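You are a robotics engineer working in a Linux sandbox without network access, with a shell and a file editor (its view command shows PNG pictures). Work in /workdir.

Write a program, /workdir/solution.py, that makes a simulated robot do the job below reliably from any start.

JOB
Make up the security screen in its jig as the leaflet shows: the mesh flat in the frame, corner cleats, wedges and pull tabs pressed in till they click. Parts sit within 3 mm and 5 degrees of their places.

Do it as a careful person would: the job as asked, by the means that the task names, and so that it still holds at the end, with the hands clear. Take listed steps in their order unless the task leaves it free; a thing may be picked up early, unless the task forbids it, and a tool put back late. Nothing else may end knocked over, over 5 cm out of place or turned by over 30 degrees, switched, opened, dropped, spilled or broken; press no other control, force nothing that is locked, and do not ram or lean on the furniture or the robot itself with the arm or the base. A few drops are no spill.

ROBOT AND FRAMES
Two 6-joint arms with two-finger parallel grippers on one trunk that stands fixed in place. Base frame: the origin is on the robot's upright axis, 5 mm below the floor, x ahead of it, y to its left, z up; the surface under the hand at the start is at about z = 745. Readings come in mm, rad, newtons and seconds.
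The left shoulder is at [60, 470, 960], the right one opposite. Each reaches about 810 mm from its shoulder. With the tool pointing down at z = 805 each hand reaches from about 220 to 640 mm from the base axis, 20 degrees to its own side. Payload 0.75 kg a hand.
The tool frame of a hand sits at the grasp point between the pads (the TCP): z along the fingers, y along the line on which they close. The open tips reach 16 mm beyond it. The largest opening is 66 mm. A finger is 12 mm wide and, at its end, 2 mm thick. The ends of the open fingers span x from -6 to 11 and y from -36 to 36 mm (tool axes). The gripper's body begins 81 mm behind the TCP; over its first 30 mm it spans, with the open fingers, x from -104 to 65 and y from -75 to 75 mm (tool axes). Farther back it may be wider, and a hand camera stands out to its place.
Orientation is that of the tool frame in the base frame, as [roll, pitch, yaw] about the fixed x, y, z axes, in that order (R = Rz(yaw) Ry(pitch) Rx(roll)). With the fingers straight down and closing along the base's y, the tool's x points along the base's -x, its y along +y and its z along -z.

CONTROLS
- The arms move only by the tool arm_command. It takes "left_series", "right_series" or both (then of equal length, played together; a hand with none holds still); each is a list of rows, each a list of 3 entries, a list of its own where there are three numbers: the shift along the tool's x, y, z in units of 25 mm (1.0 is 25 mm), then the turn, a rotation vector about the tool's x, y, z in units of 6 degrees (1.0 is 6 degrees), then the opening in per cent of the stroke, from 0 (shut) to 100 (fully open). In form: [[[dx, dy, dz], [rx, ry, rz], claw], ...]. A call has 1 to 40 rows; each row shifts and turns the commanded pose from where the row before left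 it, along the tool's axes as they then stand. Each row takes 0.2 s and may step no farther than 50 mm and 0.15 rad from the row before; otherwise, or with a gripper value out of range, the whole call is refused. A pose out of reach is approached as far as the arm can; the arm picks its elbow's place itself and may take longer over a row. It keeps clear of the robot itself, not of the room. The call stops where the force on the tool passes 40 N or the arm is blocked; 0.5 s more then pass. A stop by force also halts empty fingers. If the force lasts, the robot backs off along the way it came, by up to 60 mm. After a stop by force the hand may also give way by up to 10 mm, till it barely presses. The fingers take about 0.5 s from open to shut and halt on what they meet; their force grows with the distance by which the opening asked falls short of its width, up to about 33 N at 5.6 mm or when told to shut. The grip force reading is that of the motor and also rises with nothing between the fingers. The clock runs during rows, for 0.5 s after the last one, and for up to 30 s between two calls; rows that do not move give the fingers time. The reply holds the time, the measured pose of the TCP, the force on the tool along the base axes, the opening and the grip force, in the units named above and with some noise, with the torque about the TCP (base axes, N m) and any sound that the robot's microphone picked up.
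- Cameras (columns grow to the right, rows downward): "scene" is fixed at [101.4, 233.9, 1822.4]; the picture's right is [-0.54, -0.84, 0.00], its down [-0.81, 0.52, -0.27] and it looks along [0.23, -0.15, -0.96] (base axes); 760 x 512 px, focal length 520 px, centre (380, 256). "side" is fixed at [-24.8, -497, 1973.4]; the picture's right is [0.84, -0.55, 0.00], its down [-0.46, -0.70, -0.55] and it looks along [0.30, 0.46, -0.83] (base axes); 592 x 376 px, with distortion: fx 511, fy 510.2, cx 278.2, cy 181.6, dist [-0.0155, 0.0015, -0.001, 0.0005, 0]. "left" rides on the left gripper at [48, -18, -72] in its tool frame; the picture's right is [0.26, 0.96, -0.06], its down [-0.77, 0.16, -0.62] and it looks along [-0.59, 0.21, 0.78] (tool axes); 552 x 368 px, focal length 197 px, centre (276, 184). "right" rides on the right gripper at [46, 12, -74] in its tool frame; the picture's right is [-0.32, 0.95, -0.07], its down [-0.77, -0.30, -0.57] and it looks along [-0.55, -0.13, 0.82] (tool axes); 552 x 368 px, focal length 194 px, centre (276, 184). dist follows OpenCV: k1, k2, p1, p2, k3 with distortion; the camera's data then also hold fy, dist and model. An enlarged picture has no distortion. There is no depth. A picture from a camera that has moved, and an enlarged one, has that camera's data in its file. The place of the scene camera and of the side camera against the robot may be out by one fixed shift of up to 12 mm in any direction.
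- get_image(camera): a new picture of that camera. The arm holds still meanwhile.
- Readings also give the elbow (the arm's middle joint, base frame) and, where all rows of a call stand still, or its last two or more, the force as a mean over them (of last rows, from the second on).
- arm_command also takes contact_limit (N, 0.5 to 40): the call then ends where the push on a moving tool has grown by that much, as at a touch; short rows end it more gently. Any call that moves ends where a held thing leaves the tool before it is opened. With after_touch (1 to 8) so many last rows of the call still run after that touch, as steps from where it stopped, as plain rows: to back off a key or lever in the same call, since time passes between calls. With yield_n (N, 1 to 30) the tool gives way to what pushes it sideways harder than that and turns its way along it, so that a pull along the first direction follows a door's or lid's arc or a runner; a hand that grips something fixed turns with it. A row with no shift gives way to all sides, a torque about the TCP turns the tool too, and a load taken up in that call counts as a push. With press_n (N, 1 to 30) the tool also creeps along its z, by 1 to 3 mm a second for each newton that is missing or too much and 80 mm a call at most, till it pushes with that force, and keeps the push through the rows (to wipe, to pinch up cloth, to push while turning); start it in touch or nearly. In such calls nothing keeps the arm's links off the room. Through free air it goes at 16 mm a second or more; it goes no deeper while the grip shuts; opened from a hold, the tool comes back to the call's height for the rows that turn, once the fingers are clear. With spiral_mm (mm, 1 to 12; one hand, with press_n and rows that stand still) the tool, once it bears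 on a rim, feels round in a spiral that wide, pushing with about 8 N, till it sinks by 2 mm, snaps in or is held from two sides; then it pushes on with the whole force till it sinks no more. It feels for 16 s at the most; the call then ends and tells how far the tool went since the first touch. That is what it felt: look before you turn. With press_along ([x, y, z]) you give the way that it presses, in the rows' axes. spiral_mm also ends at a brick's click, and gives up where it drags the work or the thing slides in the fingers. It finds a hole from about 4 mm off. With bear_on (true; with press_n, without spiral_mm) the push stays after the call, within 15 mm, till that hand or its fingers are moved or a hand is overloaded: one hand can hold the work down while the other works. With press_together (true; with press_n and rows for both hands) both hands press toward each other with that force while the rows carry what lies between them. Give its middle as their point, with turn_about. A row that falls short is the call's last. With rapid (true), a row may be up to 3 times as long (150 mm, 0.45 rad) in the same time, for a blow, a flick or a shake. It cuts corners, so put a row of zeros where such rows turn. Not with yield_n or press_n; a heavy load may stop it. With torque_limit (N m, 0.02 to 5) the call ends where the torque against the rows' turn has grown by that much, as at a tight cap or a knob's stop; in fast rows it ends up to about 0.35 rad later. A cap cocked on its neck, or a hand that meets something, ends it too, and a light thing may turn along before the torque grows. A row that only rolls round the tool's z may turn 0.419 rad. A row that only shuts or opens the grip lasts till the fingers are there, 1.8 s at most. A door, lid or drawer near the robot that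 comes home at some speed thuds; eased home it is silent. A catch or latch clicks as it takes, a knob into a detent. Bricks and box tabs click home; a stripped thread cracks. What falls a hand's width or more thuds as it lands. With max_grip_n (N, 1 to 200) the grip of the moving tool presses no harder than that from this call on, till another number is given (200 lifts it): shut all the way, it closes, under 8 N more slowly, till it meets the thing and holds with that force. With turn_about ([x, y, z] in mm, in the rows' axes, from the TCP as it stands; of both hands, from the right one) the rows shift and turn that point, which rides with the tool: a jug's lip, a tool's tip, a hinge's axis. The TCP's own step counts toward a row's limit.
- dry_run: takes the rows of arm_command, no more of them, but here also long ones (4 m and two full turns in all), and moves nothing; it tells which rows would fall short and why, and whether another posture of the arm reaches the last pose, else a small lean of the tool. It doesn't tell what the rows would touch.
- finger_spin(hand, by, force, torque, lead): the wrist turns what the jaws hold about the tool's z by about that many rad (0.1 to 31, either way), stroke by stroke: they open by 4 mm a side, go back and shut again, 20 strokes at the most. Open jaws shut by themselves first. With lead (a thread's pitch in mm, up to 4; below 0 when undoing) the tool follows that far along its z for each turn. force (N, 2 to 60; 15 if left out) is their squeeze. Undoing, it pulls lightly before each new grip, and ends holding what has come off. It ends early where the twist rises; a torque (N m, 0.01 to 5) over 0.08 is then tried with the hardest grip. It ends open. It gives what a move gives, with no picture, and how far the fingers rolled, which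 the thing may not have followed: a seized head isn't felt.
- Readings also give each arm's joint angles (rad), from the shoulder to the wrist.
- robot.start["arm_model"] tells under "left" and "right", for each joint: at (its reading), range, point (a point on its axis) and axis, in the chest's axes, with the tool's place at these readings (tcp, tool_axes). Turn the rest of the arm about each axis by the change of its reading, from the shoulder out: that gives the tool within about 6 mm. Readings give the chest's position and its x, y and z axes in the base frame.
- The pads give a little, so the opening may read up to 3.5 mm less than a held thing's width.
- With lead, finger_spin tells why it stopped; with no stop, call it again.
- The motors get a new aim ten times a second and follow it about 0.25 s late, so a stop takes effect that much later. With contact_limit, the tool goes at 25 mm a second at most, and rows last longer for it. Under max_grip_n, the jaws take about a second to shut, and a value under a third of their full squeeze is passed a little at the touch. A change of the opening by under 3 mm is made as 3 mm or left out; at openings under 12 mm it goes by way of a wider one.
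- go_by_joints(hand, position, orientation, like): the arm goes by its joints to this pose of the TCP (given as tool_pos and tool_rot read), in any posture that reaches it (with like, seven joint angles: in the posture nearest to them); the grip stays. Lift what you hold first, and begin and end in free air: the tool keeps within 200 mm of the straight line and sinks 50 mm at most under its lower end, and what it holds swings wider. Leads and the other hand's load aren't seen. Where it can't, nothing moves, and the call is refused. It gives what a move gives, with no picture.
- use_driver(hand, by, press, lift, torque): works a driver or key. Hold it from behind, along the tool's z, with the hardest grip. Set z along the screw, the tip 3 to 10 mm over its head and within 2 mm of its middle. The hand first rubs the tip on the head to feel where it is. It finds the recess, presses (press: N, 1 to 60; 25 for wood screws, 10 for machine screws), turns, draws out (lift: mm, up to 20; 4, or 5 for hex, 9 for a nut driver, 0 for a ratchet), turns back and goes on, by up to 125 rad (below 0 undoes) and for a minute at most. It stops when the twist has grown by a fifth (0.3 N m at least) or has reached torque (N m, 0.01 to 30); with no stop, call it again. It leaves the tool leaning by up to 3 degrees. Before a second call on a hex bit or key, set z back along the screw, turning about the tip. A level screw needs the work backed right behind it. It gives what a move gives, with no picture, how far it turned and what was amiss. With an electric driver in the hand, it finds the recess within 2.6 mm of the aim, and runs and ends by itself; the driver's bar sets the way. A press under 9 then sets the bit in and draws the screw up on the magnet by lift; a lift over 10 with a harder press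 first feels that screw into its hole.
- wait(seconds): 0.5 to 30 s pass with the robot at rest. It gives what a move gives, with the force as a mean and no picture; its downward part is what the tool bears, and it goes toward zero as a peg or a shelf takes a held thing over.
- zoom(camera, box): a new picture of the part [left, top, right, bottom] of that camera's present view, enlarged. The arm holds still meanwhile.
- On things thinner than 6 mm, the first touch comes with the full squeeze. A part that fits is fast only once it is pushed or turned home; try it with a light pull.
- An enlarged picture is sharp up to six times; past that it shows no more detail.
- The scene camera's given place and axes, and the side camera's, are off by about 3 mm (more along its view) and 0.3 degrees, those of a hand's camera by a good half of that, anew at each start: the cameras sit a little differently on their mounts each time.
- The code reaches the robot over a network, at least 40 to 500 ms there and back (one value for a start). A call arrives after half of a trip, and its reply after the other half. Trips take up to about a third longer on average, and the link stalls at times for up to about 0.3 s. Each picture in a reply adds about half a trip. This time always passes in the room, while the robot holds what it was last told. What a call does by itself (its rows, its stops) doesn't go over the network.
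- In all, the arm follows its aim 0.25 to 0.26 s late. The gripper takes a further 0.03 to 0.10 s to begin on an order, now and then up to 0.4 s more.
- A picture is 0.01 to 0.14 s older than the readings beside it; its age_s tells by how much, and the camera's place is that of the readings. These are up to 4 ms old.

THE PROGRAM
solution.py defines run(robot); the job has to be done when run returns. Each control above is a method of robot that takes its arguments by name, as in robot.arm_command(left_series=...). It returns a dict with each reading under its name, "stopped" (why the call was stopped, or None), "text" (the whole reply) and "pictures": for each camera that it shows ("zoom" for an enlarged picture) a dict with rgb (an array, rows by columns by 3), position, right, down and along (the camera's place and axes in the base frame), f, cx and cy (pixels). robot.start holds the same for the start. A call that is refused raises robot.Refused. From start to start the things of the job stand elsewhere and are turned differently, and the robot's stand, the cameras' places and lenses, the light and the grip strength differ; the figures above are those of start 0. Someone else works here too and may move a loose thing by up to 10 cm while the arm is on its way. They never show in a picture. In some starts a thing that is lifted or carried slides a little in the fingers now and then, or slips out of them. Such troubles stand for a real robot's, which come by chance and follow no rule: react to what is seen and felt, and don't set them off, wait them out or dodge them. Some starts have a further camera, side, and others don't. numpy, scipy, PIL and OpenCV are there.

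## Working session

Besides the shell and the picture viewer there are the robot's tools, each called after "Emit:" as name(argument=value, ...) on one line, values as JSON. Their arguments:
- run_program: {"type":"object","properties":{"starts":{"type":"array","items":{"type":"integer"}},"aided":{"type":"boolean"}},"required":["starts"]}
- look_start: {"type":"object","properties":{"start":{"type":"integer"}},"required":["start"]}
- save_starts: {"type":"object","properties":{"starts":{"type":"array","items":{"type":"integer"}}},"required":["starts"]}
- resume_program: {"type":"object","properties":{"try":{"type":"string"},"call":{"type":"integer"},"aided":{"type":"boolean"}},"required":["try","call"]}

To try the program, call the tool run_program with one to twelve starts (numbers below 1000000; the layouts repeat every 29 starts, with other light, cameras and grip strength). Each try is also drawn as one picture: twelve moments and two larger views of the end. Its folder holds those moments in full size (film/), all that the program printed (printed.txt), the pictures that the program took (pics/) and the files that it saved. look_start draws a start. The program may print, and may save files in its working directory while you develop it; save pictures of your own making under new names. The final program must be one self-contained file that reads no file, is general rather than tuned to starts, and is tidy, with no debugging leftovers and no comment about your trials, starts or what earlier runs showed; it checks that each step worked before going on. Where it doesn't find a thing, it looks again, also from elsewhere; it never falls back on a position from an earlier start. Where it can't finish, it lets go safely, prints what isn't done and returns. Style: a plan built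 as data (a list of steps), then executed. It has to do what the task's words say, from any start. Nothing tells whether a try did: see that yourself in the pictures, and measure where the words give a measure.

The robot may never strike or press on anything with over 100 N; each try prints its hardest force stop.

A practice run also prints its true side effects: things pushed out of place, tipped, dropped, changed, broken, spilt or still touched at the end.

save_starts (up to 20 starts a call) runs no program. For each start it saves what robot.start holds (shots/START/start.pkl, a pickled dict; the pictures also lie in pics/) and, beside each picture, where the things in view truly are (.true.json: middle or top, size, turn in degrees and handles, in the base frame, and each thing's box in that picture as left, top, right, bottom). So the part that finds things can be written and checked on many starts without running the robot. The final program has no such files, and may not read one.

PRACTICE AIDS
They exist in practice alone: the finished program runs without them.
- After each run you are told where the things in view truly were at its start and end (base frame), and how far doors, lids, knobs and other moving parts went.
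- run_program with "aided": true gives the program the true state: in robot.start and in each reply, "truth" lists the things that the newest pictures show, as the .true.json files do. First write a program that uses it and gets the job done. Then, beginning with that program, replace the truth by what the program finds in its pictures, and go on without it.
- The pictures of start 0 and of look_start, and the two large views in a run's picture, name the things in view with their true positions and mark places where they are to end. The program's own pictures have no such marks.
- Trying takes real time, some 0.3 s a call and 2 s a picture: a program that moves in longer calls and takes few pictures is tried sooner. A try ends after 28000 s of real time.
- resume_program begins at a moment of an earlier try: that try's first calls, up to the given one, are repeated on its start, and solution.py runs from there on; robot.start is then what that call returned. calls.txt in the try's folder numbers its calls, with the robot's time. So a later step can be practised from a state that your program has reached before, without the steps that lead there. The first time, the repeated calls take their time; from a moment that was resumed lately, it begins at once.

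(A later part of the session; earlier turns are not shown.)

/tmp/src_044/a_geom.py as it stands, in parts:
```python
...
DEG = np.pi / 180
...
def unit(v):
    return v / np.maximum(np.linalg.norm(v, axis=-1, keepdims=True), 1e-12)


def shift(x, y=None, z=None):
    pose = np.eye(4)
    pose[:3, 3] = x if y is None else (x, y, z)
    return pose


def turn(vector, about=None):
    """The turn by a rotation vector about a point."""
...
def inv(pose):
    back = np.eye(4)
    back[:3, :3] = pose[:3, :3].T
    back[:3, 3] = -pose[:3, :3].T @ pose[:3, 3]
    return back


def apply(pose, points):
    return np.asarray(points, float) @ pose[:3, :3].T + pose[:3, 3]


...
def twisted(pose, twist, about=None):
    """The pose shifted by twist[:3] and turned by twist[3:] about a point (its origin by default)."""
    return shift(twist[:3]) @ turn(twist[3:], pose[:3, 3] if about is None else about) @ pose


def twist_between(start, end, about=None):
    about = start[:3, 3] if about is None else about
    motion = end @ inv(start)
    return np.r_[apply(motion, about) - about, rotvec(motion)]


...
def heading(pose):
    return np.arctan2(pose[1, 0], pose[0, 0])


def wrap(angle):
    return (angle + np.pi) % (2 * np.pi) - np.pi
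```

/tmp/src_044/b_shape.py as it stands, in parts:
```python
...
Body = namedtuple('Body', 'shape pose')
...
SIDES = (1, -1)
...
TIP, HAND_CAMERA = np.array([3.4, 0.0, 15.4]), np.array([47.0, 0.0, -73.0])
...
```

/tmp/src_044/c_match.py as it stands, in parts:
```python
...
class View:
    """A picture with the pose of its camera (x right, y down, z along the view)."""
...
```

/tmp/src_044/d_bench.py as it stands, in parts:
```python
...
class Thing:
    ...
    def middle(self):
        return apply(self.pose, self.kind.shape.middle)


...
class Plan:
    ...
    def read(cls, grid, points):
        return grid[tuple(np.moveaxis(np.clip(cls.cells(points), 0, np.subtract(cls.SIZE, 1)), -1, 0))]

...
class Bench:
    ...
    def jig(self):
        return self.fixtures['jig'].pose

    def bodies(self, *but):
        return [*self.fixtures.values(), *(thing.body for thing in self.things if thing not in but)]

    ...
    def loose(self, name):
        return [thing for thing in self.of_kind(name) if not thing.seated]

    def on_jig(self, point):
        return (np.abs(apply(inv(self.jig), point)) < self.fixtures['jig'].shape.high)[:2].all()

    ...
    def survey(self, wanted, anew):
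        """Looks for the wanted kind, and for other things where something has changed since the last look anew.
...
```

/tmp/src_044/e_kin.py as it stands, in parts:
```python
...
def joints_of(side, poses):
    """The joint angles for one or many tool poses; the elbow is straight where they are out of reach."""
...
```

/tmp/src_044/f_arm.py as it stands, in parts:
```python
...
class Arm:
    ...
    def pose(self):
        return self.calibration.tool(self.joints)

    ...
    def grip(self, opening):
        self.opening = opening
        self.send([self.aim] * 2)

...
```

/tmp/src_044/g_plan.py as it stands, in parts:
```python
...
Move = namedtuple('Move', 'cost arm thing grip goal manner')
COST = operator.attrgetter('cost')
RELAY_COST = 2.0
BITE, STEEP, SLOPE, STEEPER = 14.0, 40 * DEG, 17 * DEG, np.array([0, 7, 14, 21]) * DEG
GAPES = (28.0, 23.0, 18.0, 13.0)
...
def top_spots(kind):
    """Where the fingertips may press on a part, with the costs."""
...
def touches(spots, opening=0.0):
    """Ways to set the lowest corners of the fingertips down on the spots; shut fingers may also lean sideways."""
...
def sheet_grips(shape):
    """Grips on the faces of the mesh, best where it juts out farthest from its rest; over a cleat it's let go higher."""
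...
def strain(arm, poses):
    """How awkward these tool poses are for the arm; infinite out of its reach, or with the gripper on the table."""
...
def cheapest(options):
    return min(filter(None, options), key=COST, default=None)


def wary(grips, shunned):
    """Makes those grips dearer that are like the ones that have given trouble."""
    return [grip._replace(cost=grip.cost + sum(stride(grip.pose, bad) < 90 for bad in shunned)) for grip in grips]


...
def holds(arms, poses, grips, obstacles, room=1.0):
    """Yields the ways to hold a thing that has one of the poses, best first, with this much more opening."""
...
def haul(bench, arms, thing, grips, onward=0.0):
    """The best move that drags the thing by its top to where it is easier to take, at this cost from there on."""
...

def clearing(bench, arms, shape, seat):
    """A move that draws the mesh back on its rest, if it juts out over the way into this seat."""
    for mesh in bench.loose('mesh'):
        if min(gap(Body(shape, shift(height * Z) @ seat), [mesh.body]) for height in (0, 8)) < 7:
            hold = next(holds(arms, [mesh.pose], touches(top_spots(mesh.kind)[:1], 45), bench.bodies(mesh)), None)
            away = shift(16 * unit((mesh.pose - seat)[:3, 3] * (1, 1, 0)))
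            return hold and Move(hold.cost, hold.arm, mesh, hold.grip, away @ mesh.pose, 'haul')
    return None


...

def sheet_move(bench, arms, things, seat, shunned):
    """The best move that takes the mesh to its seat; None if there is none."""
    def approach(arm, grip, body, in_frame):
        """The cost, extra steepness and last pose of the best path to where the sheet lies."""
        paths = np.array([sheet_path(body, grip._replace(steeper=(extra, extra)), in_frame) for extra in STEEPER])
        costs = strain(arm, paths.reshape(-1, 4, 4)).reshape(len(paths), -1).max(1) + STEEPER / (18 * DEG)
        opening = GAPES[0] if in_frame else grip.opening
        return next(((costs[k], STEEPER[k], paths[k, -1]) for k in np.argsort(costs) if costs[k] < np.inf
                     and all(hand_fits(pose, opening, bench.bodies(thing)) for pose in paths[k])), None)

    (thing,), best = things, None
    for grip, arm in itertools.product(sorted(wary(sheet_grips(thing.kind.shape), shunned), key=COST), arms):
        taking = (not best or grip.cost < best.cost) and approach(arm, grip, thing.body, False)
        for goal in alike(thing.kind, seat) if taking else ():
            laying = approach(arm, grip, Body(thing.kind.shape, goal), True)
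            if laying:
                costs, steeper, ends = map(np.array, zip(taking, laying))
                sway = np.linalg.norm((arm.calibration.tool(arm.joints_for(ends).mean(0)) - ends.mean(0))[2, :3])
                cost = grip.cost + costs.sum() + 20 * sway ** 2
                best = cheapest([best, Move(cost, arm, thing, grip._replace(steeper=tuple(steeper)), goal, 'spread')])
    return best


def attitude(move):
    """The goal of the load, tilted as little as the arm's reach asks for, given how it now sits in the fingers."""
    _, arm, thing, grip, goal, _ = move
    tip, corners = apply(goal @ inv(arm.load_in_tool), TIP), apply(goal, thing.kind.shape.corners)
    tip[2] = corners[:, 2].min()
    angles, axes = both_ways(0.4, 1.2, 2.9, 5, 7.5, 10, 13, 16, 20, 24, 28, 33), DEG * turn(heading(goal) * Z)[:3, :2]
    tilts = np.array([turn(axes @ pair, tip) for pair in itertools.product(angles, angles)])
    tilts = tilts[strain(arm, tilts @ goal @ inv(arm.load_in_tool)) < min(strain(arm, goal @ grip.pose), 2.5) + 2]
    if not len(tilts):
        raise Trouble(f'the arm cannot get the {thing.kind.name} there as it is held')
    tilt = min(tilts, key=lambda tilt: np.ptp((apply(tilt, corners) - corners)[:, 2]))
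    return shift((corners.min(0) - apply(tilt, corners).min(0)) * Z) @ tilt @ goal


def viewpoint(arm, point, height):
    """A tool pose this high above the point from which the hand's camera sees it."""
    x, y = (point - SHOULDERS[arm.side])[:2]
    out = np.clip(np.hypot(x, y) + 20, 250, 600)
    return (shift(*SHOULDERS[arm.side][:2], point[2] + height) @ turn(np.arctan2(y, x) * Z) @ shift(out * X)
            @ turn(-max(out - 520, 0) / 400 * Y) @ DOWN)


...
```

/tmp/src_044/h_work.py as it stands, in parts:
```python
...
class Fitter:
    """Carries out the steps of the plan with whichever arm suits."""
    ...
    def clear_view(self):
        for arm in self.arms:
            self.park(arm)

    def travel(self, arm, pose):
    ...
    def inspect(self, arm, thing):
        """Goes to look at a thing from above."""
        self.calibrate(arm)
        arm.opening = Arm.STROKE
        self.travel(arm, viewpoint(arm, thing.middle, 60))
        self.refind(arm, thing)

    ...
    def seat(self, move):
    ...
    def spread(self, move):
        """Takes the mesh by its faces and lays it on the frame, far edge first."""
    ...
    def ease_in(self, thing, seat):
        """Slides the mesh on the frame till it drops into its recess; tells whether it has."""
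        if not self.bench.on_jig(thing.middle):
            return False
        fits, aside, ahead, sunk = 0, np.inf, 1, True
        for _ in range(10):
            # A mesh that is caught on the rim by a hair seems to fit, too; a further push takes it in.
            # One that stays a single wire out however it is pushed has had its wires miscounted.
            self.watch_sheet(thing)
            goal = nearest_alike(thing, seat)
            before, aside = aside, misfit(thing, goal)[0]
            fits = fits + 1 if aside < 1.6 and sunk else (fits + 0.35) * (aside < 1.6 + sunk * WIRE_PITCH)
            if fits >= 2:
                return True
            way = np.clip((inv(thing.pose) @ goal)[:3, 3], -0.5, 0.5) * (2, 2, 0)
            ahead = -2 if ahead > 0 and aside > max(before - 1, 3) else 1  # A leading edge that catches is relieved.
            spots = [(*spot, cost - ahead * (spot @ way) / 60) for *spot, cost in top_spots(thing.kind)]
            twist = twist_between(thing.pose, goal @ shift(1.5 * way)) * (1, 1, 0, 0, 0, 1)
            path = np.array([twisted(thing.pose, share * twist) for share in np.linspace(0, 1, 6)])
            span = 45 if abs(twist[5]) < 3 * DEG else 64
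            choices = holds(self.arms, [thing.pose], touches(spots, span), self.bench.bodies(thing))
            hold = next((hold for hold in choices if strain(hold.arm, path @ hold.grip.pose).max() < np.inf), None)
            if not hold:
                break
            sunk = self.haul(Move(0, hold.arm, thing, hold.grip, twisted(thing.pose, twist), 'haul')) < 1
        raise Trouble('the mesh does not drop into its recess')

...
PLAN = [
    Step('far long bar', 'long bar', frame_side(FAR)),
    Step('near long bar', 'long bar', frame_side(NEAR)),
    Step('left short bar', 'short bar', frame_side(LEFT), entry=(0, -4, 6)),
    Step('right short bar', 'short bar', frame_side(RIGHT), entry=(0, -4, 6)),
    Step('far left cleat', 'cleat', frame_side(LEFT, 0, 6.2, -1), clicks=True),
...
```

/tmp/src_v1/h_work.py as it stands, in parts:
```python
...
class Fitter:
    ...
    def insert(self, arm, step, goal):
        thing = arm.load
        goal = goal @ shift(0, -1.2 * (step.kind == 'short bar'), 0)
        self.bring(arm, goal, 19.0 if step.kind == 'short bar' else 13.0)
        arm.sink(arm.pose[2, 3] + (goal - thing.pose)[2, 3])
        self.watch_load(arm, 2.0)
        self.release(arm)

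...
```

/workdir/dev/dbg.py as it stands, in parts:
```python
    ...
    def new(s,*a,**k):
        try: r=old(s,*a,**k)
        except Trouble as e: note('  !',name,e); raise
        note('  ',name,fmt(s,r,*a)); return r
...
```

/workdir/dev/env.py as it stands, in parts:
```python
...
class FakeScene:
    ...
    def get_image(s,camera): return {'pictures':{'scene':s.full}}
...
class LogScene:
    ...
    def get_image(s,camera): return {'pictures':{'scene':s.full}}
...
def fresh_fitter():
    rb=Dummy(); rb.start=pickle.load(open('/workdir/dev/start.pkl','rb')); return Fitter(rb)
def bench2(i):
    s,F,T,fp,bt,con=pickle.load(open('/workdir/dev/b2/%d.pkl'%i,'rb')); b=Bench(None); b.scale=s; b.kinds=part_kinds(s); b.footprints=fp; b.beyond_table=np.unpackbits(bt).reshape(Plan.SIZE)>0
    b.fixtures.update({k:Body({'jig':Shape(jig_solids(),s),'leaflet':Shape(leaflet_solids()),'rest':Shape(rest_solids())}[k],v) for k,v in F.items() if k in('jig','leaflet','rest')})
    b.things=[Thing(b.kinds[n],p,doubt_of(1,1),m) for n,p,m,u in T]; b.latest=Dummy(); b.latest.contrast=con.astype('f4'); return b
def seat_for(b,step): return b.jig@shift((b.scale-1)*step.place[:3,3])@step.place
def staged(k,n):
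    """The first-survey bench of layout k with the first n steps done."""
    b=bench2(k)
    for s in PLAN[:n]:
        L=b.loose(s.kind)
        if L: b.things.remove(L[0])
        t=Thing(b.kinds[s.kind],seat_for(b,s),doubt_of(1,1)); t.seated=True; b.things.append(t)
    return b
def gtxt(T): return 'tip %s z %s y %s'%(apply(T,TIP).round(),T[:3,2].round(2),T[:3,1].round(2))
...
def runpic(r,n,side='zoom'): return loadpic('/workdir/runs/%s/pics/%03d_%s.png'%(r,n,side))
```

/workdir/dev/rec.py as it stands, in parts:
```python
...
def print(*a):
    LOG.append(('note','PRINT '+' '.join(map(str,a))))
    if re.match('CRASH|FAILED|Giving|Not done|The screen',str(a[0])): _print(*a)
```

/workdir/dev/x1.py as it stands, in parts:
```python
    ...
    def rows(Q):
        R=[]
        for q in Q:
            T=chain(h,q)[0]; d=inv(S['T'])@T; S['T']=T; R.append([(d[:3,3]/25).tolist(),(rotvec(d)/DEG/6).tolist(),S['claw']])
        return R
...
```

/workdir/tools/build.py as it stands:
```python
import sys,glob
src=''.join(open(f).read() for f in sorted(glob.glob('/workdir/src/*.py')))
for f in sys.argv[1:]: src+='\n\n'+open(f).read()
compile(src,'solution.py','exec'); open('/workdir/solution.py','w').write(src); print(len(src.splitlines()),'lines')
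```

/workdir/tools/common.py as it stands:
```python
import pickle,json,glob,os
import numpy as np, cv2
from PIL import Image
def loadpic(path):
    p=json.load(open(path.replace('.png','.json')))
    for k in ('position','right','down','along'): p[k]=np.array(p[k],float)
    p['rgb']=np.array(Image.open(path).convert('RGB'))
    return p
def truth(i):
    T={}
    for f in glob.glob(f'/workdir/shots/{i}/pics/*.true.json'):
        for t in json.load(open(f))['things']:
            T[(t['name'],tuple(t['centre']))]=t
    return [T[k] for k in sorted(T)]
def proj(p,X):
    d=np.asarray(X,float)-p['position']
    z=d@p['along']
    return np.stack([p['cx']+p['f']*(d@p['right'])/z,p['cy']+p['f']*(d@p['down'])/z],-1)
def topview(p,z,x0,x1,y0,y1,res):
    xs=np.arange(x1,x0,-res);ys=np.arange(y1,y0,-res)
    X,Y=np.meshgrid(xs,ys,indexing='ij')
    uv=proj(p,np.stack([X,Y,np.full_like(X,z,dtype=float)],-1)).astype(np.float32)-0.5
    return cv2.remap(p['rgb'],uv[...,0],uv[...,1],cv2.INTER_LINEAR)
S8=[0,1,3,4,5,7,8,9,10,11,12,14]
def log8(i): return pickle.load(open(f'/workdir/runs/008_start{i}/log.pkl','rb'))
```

```bash
cd /workdir && cat > /tmp/t3.py <<'EOF'
exec(open('/workdir/dev/env.py').read())
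f=fresh_fitter(); a=[a for a in f.arms if a.side=='right'][0]
for r,n,c,yaw in (('044_start458',423,(639,-298,761),-56),('044_start458',454,(703,-258,761),-70)):
    v=View(runpic(r,n,'right')); T=v.told@inv(a.calibration.mount); M=shift(*c)@turn(yaw*DEG*Z); G=inv(M)@T
    print(gtxt(T),'| in mesh',gtxt(G),'under',apply(G,TIP)[:2]+28*unit(G[:2,2]),joints_of('right',T))
EOF
python3 /tmp/t3.py; python3 - <<'EOF'
from PIL import Image
s=Image.new('RGB',(1656,736))
s.paste(Image.open('/workdir/runs/044_start458/pics/423_right.png').resize((1104,736),Image.LANCZOS).point(lambda v:int(255*(v/255)**.7)),(0,0))
s.paste(Image.open('/workdir/runs/044_start437/pics/381_right.png').point(lambda v:int(255*(v/255)**.7)),(1104,0))
s.paste(Image.open('/workdir/runs/044_start437/pics/394_zoom.png').resize((552,368)).point(lambda v:int(255*(v/255)**.7)),(1104,368))
s.save('/tmp/a.png')
EOF
```

```text
tip [ 593. -358.  752.] z [ 0.68 -0.2  -0.71] y [-0.72  0.02 -0.7 ] | in mesh tip [ 24. -72.  -9.] z [ 0.54  0.45 -0.71] y [-0.42 -0.59 -0.7 ] under [ 45.53 -53.98] [ 0.39  0.72  1.8  -1.65  0.46  0.41]
tip [ 613. -251.  764.] z [ 0.48 -0.11 -0.87] y [-0.87 -0.16 -0.46] | in mesh tip [-37. -82.   3.] z [ 0.27  0.41 -0.87] y [-0.14 -0.88 -0.46] under [-21.83 -58.64] [ 0.5   0.84  1.32 -0.55  0.67 -0.82]
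```

View /tmp/a.png

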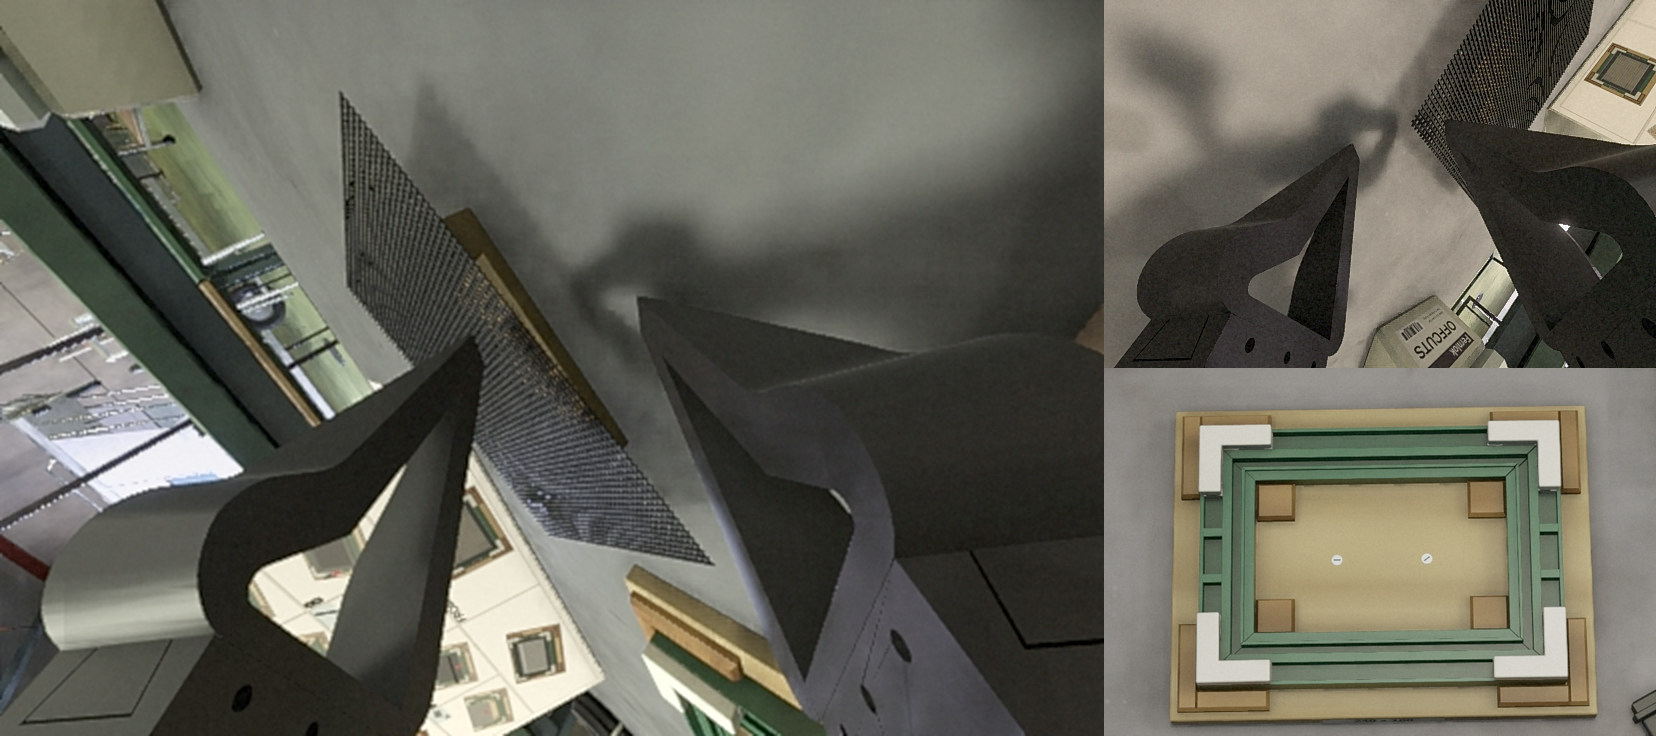

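```bash
cd /workdir && grep -c "^mesh:" runs/04[0-4]_*/printed.txt | grep -v ":0"; grep -h "^mesh:" runs/04[0-4]_*/printed.txt | sort | uniq -c; grep -h "slipped" runs/04[0-4]_*/printed.txt | sed 's/.*: the //' | sort | uniq -c;  cat > /tmp/t4.py <<'EOF'
exec(open('/workdir/dev/env.py').read())
import json
f=fresh_fitter(); A={a.side:a for a in f.arms}; rows=[]
for d in sorted(glob.glob('/workdir/runs/04[0-4]_start*')):
    r=os.path.basename(d); k=int(r.split('start')[1])%29
    if k>26 or not os.path.exists(d+'/pics'): continue
    mesh=bench2(k).loose('mesh')[0]
    for j in sorted(glob.glob(d+'/pics/*t.json'),key=lambda p:int(os.path.basename(p).split('_')[0])):
        n,side=os.path.basename(j)[:-5].split('_')
        if int(n)<200: continue
        p=json.load(open(j)); C=np.eye(4); C[:3]=np.array([p['right'],p['down'],p['along'],p['position']]).T
        T=C@inv(A[side].calibration.mount); G=inv(mesh.pose)@T; t=apply(G,TIP)
        if abs(T[2,1])>0.55 and np.linalg.norm(t)<135 and abs(t[2])<25:
            u=t[:2]+28*unit(G[:2,2]); rows.append((k,r,n,side,u.round(),round(np.degrees(np.arctan2(G[1,2],G[0,2]))),open(d+'/printed.txt').read().count('mesh slipped'))); break
for row in sorted(rows,key=lambda r:r[0]):
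    if abs(wrap(2*row[5]*DEG))>2*22*DEG or row[6]: print(*row)
print(len(rows))
EOF
python3 /tmp/t4.py
```

```text
runs/041_start358/printed.txt:6
runs/043_start407/printed.txt:1
runs/043_start414/printed.txt:27
runs/043_start424/printed.txt:27
runs/044_start437/printed.txt:1
runs/044_start458/printed.txt:12
     20 mesh: no hand can take the mesh as it lies
      1 mesh: no mesh is to be found
     32 mesh: the mesh does not drop into its recess
      8 mesh: the mesh is not where it was
     10 mesh: the mesh slipped out of the fingers
      3 mesh: the right arm did not get where it was sent
      3 cleat slipped out of the fingers
      3 long bar slipped out of the fingers
      5 long wedge slipped out of the fingers
     10 mesh slipped out of the fingers
     10 short bar slipped out of the fingers
      1 short wedge slipped out of the fingers
6 040_start325 428 right [-72.  29.] -23 0
6 043_start412 463 right [-74.  26.] -27 0
10 041_start358 427 right [-72.  23.] -39 0
10 043_start387 546 right [-72.  38.] -32 0
10 043_start416 464 right [-74.  35.] -39 0
10 044_start445 492 right [-61.  44.] -22 0
17 041_start365 486 right [-98.  23.] -30 0
17 042_start394 542 right [-89.  30.] -26 0
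20 040_start339 462 right [-82. -15.] -45 0
20 042_start397 500 right [-76. -16.] -44 0
20 044_start455 437 right [-74.  11.] -32 0
23 041_start371 469 right [-42.  42.] -137 0
23 044_start458 423 right [-52.  43.] -140 9
53
```

```bash
cd /workdir && cat runs/041_start358/printed.txt; cat > /tmp/t5.py <<'EOF'
exec(open('/workdir/dev/env.py').read())
f=fresh_fitter()
for k in map(int,sys.argv[1:]):
    b=staged(k,8); mesh=b.loose('mesh')[0]; p0=mesh.pose; print('L',k,mesh.middle.round(),round(heading(p0)/DEG),'jig',b.jig[:2,3].round(),round(heading(b.jig)/DEG))
    for a in (-60,-45,-30,-15,0,15,30,45,60):
        mesh.pose=p0@turn(a*DEG*Z); t=time.time()
        m=sheet_move(b,f.arms,[mesh],seat_for(b,PLAN[8]),[])
        print('  ',a,m and ('%.1f'%m.cost,m.arm.side,apply(m.grip.pose,TIP)[:2].round(),'swing %.0f'%np.degrees(np.arctan2(m.grip.pose[1,2],m.grip.pose[0,2])),'dir %.0f'%np.degrees(np.arctan2(*(mesh.pose@m.grip.pose)[1::-1,2])),'-> %.0f'%np.degrees(np.arctan2(*(m.goal@m.grip.pose)[1::-1,2])),np.degrees(m.grip.steeper),m.grip.dig),'%.1fs'%(time.time()-t),flush=True)
EOF
python3 /tmp/t5.py 23 10 17 > /tmp/o0 & python3 /tmp/t5.py 2 20 > /tmp/o1; wait; cat /tmp/o0 /tmp/o1
```

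```text
mesh: the mesh does not drop into its recess
mesh: the mesh does not drop into its recess
mesh: the mesh does not drop into its recess
mesh: the mesh does not drop into its recess
mesh: the mesh does not drop into its recess
mesh: the mesh does not drop into its recess
left short wedge: the short wedge is not where it was
left short wedge: the short wedge lies otherwise than it seemed to
left short wedge: the right arm does not reach that far
left short wedge: the short wedge was missed by the fingers
The screen is made up.
L 23 [ 626. -298.  769.] 124 jig [481. -50.] -83
   -60 ('0.0', 'right', array([-69.,   0.]), 'swing -0', 'dir 64', '-> 97', array([0., 0.]), 0) 0.1s
   -45 ('0.1', 'right', array([-69.,  22.]), 'swing -0', 'dir 79', '-> 97', array([0., 0.]), 0) 0.1s
   -30 ('0.4', 'right', array([-70.,  18.]), 'swing -18', 'dir 76', '-> 79', array([0., 0.]), 0) 0.3s
   -15 ('2.1', 'right', array([-71.,  38.]), 'swing -28', 'dir 81', '-> 69', array([0., 0.]), -3) 3.0s
   0 ('6.7', 'right', array([-73.,  35.]), 'swing -43', 'dir 81', '-> 54', array([14.,  7.]), -3) 10.9s
   15 ('13.6', 'right', array([69., 22.]), 'swing 180', 'dir -41', '-> 97', array([7., 0.]), 0) 10.5s
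   30 ('13.4', 'right', array([ 69., -22.]), 'swing 180', 'dir -26', '-> 97', array([7., 0.]), 0) 11.5s
   45 ('13.6', 'right', array([ 70., -18.]), 'swing 162', 'dir -29', '-> 79', array([7., 0.]), 0) 11.8s
   60 ('6.5', 'right', array([ 72., -30.]), 'swing -144', 'dir 40', '-> 133', array([14., 14.]), 0) 11.5s
L 10 [ 583. -426.  769.] 117 jig [ 515. -114.] -89
   -60 ('0.4', 'right', array([-75.,   4.]), 'swing 18', 'dir 75', '-> 109', array([0., 0.]), 0) 0.3s
   -45 ('0.0', 'right', array([-74.,   0.]), 'swing -0', 'dir 72', '-> 91', array([0., 0.]), 0) 0.0s
   -30 ('0.4', 'right', array([-75.,  19.]), 'swing -18', 'dir 69', '-> 73', array([0., 0.]), 0) 0.5s
   -15 ('1.3', 'right', array([-75.,  19.]), 'swing -18', 'dir 84', '-> 73', array([7., 0.]), 0) 2.6s
   0 ('3.9', 'right', array([-76.,  40.]), 'swing -28', 'dir 89', '-> 63', array([14.,  0.]), -3) 8.1s
   15 ('10.2', 'right', array([74.,  0.]), 'swing 180', 'dir -48', '-> 91', array([14.,  0.]), 0) 11.9s
   30 ('10.5', 'right', array([ 74., -23.]), 'swing 180', 'dir -33', '-> 91', array([14.,  0.]), 0) 11.3s
   45 ('9.1', 'right', array([ 50., -45.]), 'swing 108', 'dir -90', '-> 19', array([21.,  0.]), 0) 10.2s
   60 ('6.2', 'right', array([ 55., -45.]), 'swing 90', 'dir -93', '-> 1', array([14.,  7.]), 0) 9.8s
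L 17 [ 581. -358.  769.] 113 jig [505.  -5.] -92
   -60 ('0.1', 'right', array([-81.,   0.]), 'swing -0', 'dir 53', '-> 88', array([0., 0.]), 0) 0.1s
   -45 ('0.0', 'right', array([-81.,   0.]), 'swing -0', 'dir 68', '-> 88', array([0., 0.]), 0) 0.0s
   -30 ('0.1', 'right', array([-81.,   0.]), 'swing -0', 'dir 83', '-> 88', array([0., 0.]), 0) 0.0s
   -15 ('0.9', 'right', array([-82.,  21.]), 'swing -18', 'dir 80', '-> 70', array([0., 0.]), 0) 1.0s
   0 ('3.3', 'right', array([-82.,  19.]), 'swing -28', 'dir 85', '-> 60', array([7., 7.]), 0) 5.7s
   15 ('9.5', 'right', array([-82.,  44.]), 'swing -28', 'dir 100', '-> 60', array([21.,  7.]), -6) 13.5s
   30 ('12.9', 'right', array([ 81., -25.]), 'swing 180', 'dir -37', '-> 88', array([7., 0.]), 0) 12.6s
   45 ('10.8', 'right', array([ 69., -51.]), 'swing 118', 'dir -84', '-> 26', array([21.,  0.]), -6) 11.4s
   60 ('5.9', 'right', array([ 54., -50.]), 'swing 108', 'dir -79', '-> 16', array([14.,  0.]), 0) 9.0s
L 2 [ 618. -221.  769.] 119 jig [475.  74.] -83
   -60 ('0.5', 'right', array([-77.,   0.]), 'swing -0', 'dir 59', '-> 97', array([7., 0.]), 0) 0.4s
   -45 ('0.0', 'right', array([-77.,   0.]), 'swing -0', 'dir 74', '-> 97', array([0., 0.]), 0) 0.0s
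   -30 ('0.3', 'right', array([-77.,  24.]), 'swing -0', 'dir 89', '-> 97', array([0., 0.]), 0) 0.2s
   -15 ('1.2', 'right', array([-78.,  20.]), 'swing -18', 'dir 86', '-> 79', array([7., 0.]), 0) 0.9s
   0 ('4.2', 'right', array([-79.,  42.]), 'swing -28', 'dir 91', '-> 69', array([14.,  0.]), -3) 4.2s
   15 ('13.2', 'right', array([66., 51.]), 'swing -47', 'dir 87', '-> 50', array([21., 21.]), 0) 9.7s
   30 ('16.4', 'right', array([67., 52.]), 'swing -40', 'dir 109', '-> 57', array([14., 21.]), 0) 8.9s
   45 ('15.5', 'right', array([80.,  8.]), 'swing 144', 'dir -52', '-> 61', array([14., 21.]), 0) 9.7s
   60 ('13.8', 'right', array([80., 46.]), 'swing 144', 'dir -37', '-> 61', array([14., 21.]), 0) 10.3s
L 20 [ 517. -497.  769.] 127 jig [ 440. -169.] -86
   -60 ('0.0', 'right', array([-77.,   0.]), 'swing -0', 'dir 67', '-> 94', array([0., 0.]), 0) 0.1s
   -45 ('0.1', 'right', array([-77.,   0.]), 'swing -0', 'dir 82', '-> 94', array([0., 0.]), 0) 0.1s
   -30 ('0.5', 'right', array([-78.,  20.]), 'swing -18', 'dir 79', '-> 76', array([0., 0.]), 0) 1.0s
   -15 ('2.0', 'right', array([-78.,  20.]), 'swing -18', 'dir 94', '-> 76', array([14.,  0.]), 0) 6.4s
   0 ('4.7', 'right', array([77.,  0.]), 'swing 180', 'dir -53', '-> 94', array([7., 0.]), 0) 13.0s
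   15 ('4.7', 'right', array([78.,  4.]), 'swing 162', 'dir -56', '-> 76', array([7., 0.]), 0) 10.5s
   30 ('4.0', 'right', array([ 78., -20.]), 'swing 162', 'dir -41', '-> 76', array([7., 0.]), 0) 6.5s
   45 ('5.1', 'right', array([ 37., -47.]), 'swing 90', 'dir -98', '-> 4', array([7., 7.]), 0) 9.1s
   60 ('1.5', 'right', array([79., 18.]), 'swing -152', 'dir 35', '-> 122', array([7., 0.]), 0) 1.9s
```

```bash
cd /workdir && cat tools/ed.py; ls /tmp/src_044 >/dev/null && diff -rq src /tmp/src_044; cp -r src dev/src_044; python3 - <<'EOF'
import sys; sys.path.insert(0,'tools')
from ed import sub
G='src/g_plan.py'; H='src/h_work.py'
def rep(f,a,b):
    s=open(f).read(); assert s.count(a)==1,(f,a,s.count(a)); open(f,'w').write(s.replace(a,b))
rep(G,'''def clearing(bench, arms, shape, seat):''','''def sliding(bench, arms, mesh, goal, spots=None, onward=0.0):
    """The best move that slides the mesh to the goal with both fingertips, set down at a spot or about its middle."""
    twist = twist_between(mesh.pose, goal) * (1, 1, 0, 0, 0, 1)
    path = np.array([twisted(mesh.pose, share * twist) for share in np.linspace(0, 1, 6)])
    grips = touches(spots or top_spots(mesh.kind)[:1], 45 if abs(twist[5]) < 3 * DEG else 64)
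    return next((Move(cost + onward, arm, mesh, grip, path[-1], 'haul')
                 for cost, arm, grip, _ in holds(arms, [mesh.pose], grips, bench.bodies(mesh))
                 if strain(arm, path @ grip.pose).max() < np.inf), None)


def clearing(bench, arms, shape, seat):''')
rep(G,'''            hold = next(holds(arms, [mesh.pose], touches(top_spots(mesh.kind)[:1], 45), bench.bodies(mesh)), None)
            away = shift(16 * unit((mesh.pose - seat)[:3, 3] * (1, 1, 0)))
            return hold and Move(hold.cost, hold.arm, mesh, hold.grip, away @ mesh.pose, 'haul')
''','''            return sliding(bench, arms, mesh, shift(16 * unit((mesh.pose - seat)[:3, 3] * (1, 1, 0))) @ mesh.pose)
''')
rep(G,'''def sheet_move(bench, arms, things, seat, shunned):
    """The best move that takes the mesh to its seat; None if there is none."""
''','''def spreading(bench, arms, thing, pose, grips, seat):
    """The best move that takes the mesh from this pose to its seat."""
''')
rep(G,'''    (thing,), best = things, None
    for grip, arm in itertools.product(sorted(wary(sheet_grips(thing.kind.shape), shunned), key=COST), arms):
        taking = (not best or grip.cost < best.cost) and approach(arm, grip, thing.body, False)
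''','''    best = None
    for grip, arm in itertools.product(sorted(grips, key=COST), arms):
        taking = (not best or grip.cost < best.cost) and approach(arm, grip, Body(thing.kind.shape, pose), False)
''')
rep(G,'''def attitude(move):''','''def sheet_move(bench, arms, things, seat, shunned):
    """The best move that takes the mesh to its seat, or first turns it on its rest for a surer grip."""
    (mesh,) = things
    grips = wary(sheet_grips(mesh.kind.shape), shunned)
    best = spreading(bench, arms, mesh, mesh.pose, grips, seat)
    for pose in (mesh.pose @ turn(way * SWIVEL * Z) for way in SIDES if not bench.on_jig(mesh.middle)):
        surer = [grip for grip in grips if not best or grip.cost + SWIVEL_COST < best.cost]
        later = spreading(bench, arms, mesh, pose, surer, seat)
        best = cheapest([best, later and sliding(bench, arms, mesh, pose, onward=later.cost + SWIVEL_COST)])
    return best


def attitude(move):''')
rep(G,'''RELAY_COST = 2.0
''','''RELAY_COST, SWIVEL_COST, SWIVEL = 2.0, 1.5, 22 * DEG
''')
rep(H,'''            twist = twist_between(thing.pose, goal @ shift(1.5 * way)) * (1, 1, 0, 0, 0, 1)
            path = np.array([twisted(thing.pose, share * twist) for share in np.linspace(0, 1, 6)])
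            span = 45 if abs(twist[5]) < 3 * DEG else 64
            choices = holds(self.arms, [thing.pose], touches(spots, span), self.bench.bodies(thing))
            hold = next((hold for hold in choices if strain(hold.arm, path @ hold.grip.pose).max() < np.inf), None)
            if not hold:
                break
            sunk = self.haul(Move(0, hold.arm, thing, hold.grip, twisted(thing.pose, twist), 'haul')) < 1
''','''            move = sliding(self.bench, self.arms, thing, goal @ shift(1.5 * way), spots)
            if not move:
                break
            sunk = self.haul(move) < 1
''')
EOF
cat > /tmp/t6.py <<'EOF'
exec(open('/workdir/dev/env.py').read())
f=fresh_fitter()
for k in range(int(sys.argv[1]),27,2):
    b=staged(k,8); mesh=b.loose('mesh')[0]; out=[]
    for _ in range(3):
        t=time.time(); m=sheet_move(b,f.arms,[mesh],seat_for(b,PLAN[8]),[])
        out.append('%s %.1f %s tip %s z %s y %s (%.0fs)'%(m.manner,m.cost,m.arm.side,apply(m.grip.pose,TIP)[:2].round(),m.grip.pose[:3,2],m.grip.pose[:2,1],time.time()-t))
        if m.manner=='spread': break
        mesh.pose=m.goal
    print(k,' | '.join(out),flush=True)
EOF
python3 /tmp/t6.py 0 > /tmp/o0 & python3 /tmp/t6.py 1 > /tmp/o1; wait; cat /tmp/o0 /tmp/o1 | sort -n
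```

```text
def sub(f,a,b):
    f='/workdir/src/'+f if '/' not in f else f
    s=open(f).read(); assert s.count(a)==1,(f,s.count(a),a); open(f,'w').write(s.replace(a,b))
def between(f,a,b,new):
    f='/workdir/src/'+f if '/' not in f else f
    s=open(f).read(); assert s.count(a)==1,(f,s.count(a),a); i=s.index(a); j=s.index(b,i+1) if b else len(s); open(f,'w').write(s[:i]+new+s[j:])
0 spread 0.0 right tip [-76.   0.] z [ 1. -0.  0.] y [-0.  0.] (0s)
1 spread 1.0 right tip [-71.   0.] z [ 1. -0.  0.] y [-0.  0.] (2s)
2 haul 2.2 right tip [-4. -3.] z [-0.26 -0.22 -0.94] y [-0.64  0.77] (8s) | spread 0.5 right tip [-78.  20.] z [ 0.95 -0.31  0.  ] y [-0.  0.] (0s)
3 haul 1.7 right tip [0. 0.] z [ 0.  0. -1.] y [0. 1.] (4s) | spread 0.2 right tip [-72.   0.] z [ 1. -0.  0.] y [-0.  0.] (0s)
4 spread 0.1 right tip [-73.   0.] z [ 1. -0.  0.] y [-0.  0.] (0s)
5 spread 0.0 right tip [-74.   0.] z [ 1. -0.  0.] y [-0.  0.] (0s)
6 haul 1.7 right tip [ 4. -3.] z [ 0.13 -0.11 -0.98] y [-0.64 -0.77] (2s) | spread 0.2 right tip [-83.  26.] z [ 1. -0.  0.] y [-0.  0.] (0s)
7 spread 0.3 right tip [-82.  26.] z [ 1. -0.  0.] y [-0.  0.] (0s)
8 spread 0.3 right tip [-80.  25.] z [ 1. -0.  0.] y [-0.  0.] (0s)
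9 spread 0.3 right tip [-83.  26.] z [ 1. -0.  0.] y [-0.  0.] (0s)
10 haul 2.0 right tip [0. 0.] z [ 0.  0. -1.] y [0. 1.] (15s) | spread 0.5 right tip [-75.  19.] z [ 0.95 -0.31  0.  ] y [-0.  0.] (1s)
11 spread 0.0 right tip [-77.   0.] z [ 1. -0.  0.] y [-0.  0.] (0s)
12 spread 1.4 right tip [-80.  20.] z [ 0.95 -0.31  0.  ] y [-0.  0.] (2s)
13 haul 1.7 right tip [0. 0.] z [ 0.  0. -1.] y [0. 1.] (4s) | spread 0.2 right tip [-79.  25.] z [ 1. -0.  0.] y [-0.  0.] (0s)
14 spread 0.3 right tip [-80.   0.] z [ 1. -0.  0.] y [-0.  0.] (1s)
15 spread 0.1 right tip [-70.   0.] z [ 1. -0.  0.] y [-0.  0.] (0s)
16 spread 0.6 right tip [-73.  19.] z [ 0.95 -0.31  0.  ] y [-0.  0.] (1s)
17 haul 2.0 right tip [0. 0.] z [ 0.  0. -1.] y [0. 1.] (10s) | spread 0.5 right tip [-81.  25.] z [ 1. -0.  0.] y [-0.  0.] (1s)
18 spread 0.0 right tip [-73.   0.] z [ 1. -0.  0.] y [-0.  0.] (0s)
19 spread 0.3 right tip [-72.  18.] z [ 0.95 -0.31  0.  ] y [-0.  0.] (0s)
20 haul 2.7 right tip [0. 0.] z [ 0.  0. -1.] y [0. 1.] (24s) | spread 1.2 right tip [-78.  20.] z [ 0.95 -0.31  0.  ] y [0. 0.] (3s)
21 spread 0.4 right tip [-81.  21.] z [ 0.95 -0.31  0.  ] y [-0.  0.] (1s)
22 spread 0.6 right tip [-75.  19.] z [ 0.95 -0.31  0.  ] y [-0.  0.] (1s)
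23 haul 2.8 right tip [ 2. -4.] z [ 0.09 -0.15 -0.98] y [-0.87 -0.5 ] (24s) | spread 1.3 right tip [-71.  16.] z [ 0.88 -0.47  0.  ] y [-0.  0.] (2s)
24 spread 0.6 right tip [-72.  23.] z [ 1. -0.  0.] y [-0.  0.] (1s)
25 spread 0.7 right tip [-75.  19.] z [ 0.95 -0.31  0.  ] y [-0.  0.] (1s)
26 spread 0.0 right tip [-81.   0.] z [ 1. -0.  0.] y [-0.  0.] (0s)
```

```bash
cd /workdir && sed -i 's/^RELAY_COST, SWIVEL_COST, SWIVEL = 2.0, 1.5, 22 \* DEG/RELAY_COST, SWIVEL = 2.0, 22 * DEG/; s/SWIVEL_COST/RELAY_COST/g' src/g_plan.py && cat > dev/swivel.py <<'EOF'
def run(robot):
    f=Fitter(robot); f.step=PLAN[8]; b=f.bench; f.survey(True)
    def tr(a):
        r=robot.get_image(camera=a.side); return [(t['name'][:5],t['centre'],t['yaw'],t['tilt']) for t in r.get('truth',[]) if 'sheet' in t['name'] or 'rest' in t['name']]
    seat=b.jig@f.step.place
    for k in range(3):
        m=sheet_move(b,f.arms,b.loose('mesh'),seat,[])
        print(m.manner,round(m.cost,1))
        if m.manner=='spread': break
        f.inspect(m.arm,m.thing); print(tr(m.arm)); h=heading(m.thing.pose)
        felt=f.haul(m); h1=heading(m.thing.pose); f.inspect(m.arm,m.thing)
        print('felt %.1f hand %.1f seen %.1f'%(felt,wrap(h1-h)/DEG,wrap(heading(m.thing.pose)-h)/DEG),tr(m.arm))
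    p=m.thing.middle
    if m.manner=='spread':
        try: f.spread(m)
        except Trouble as t: print(t)
        f.travel(m.arm,viewpoint(m.arm,p,100)); print(tr(m.arm))
    f.clear_view()
EOF
python3 tools/build.py dev/swivel.py
```

```text
2473 lines
```

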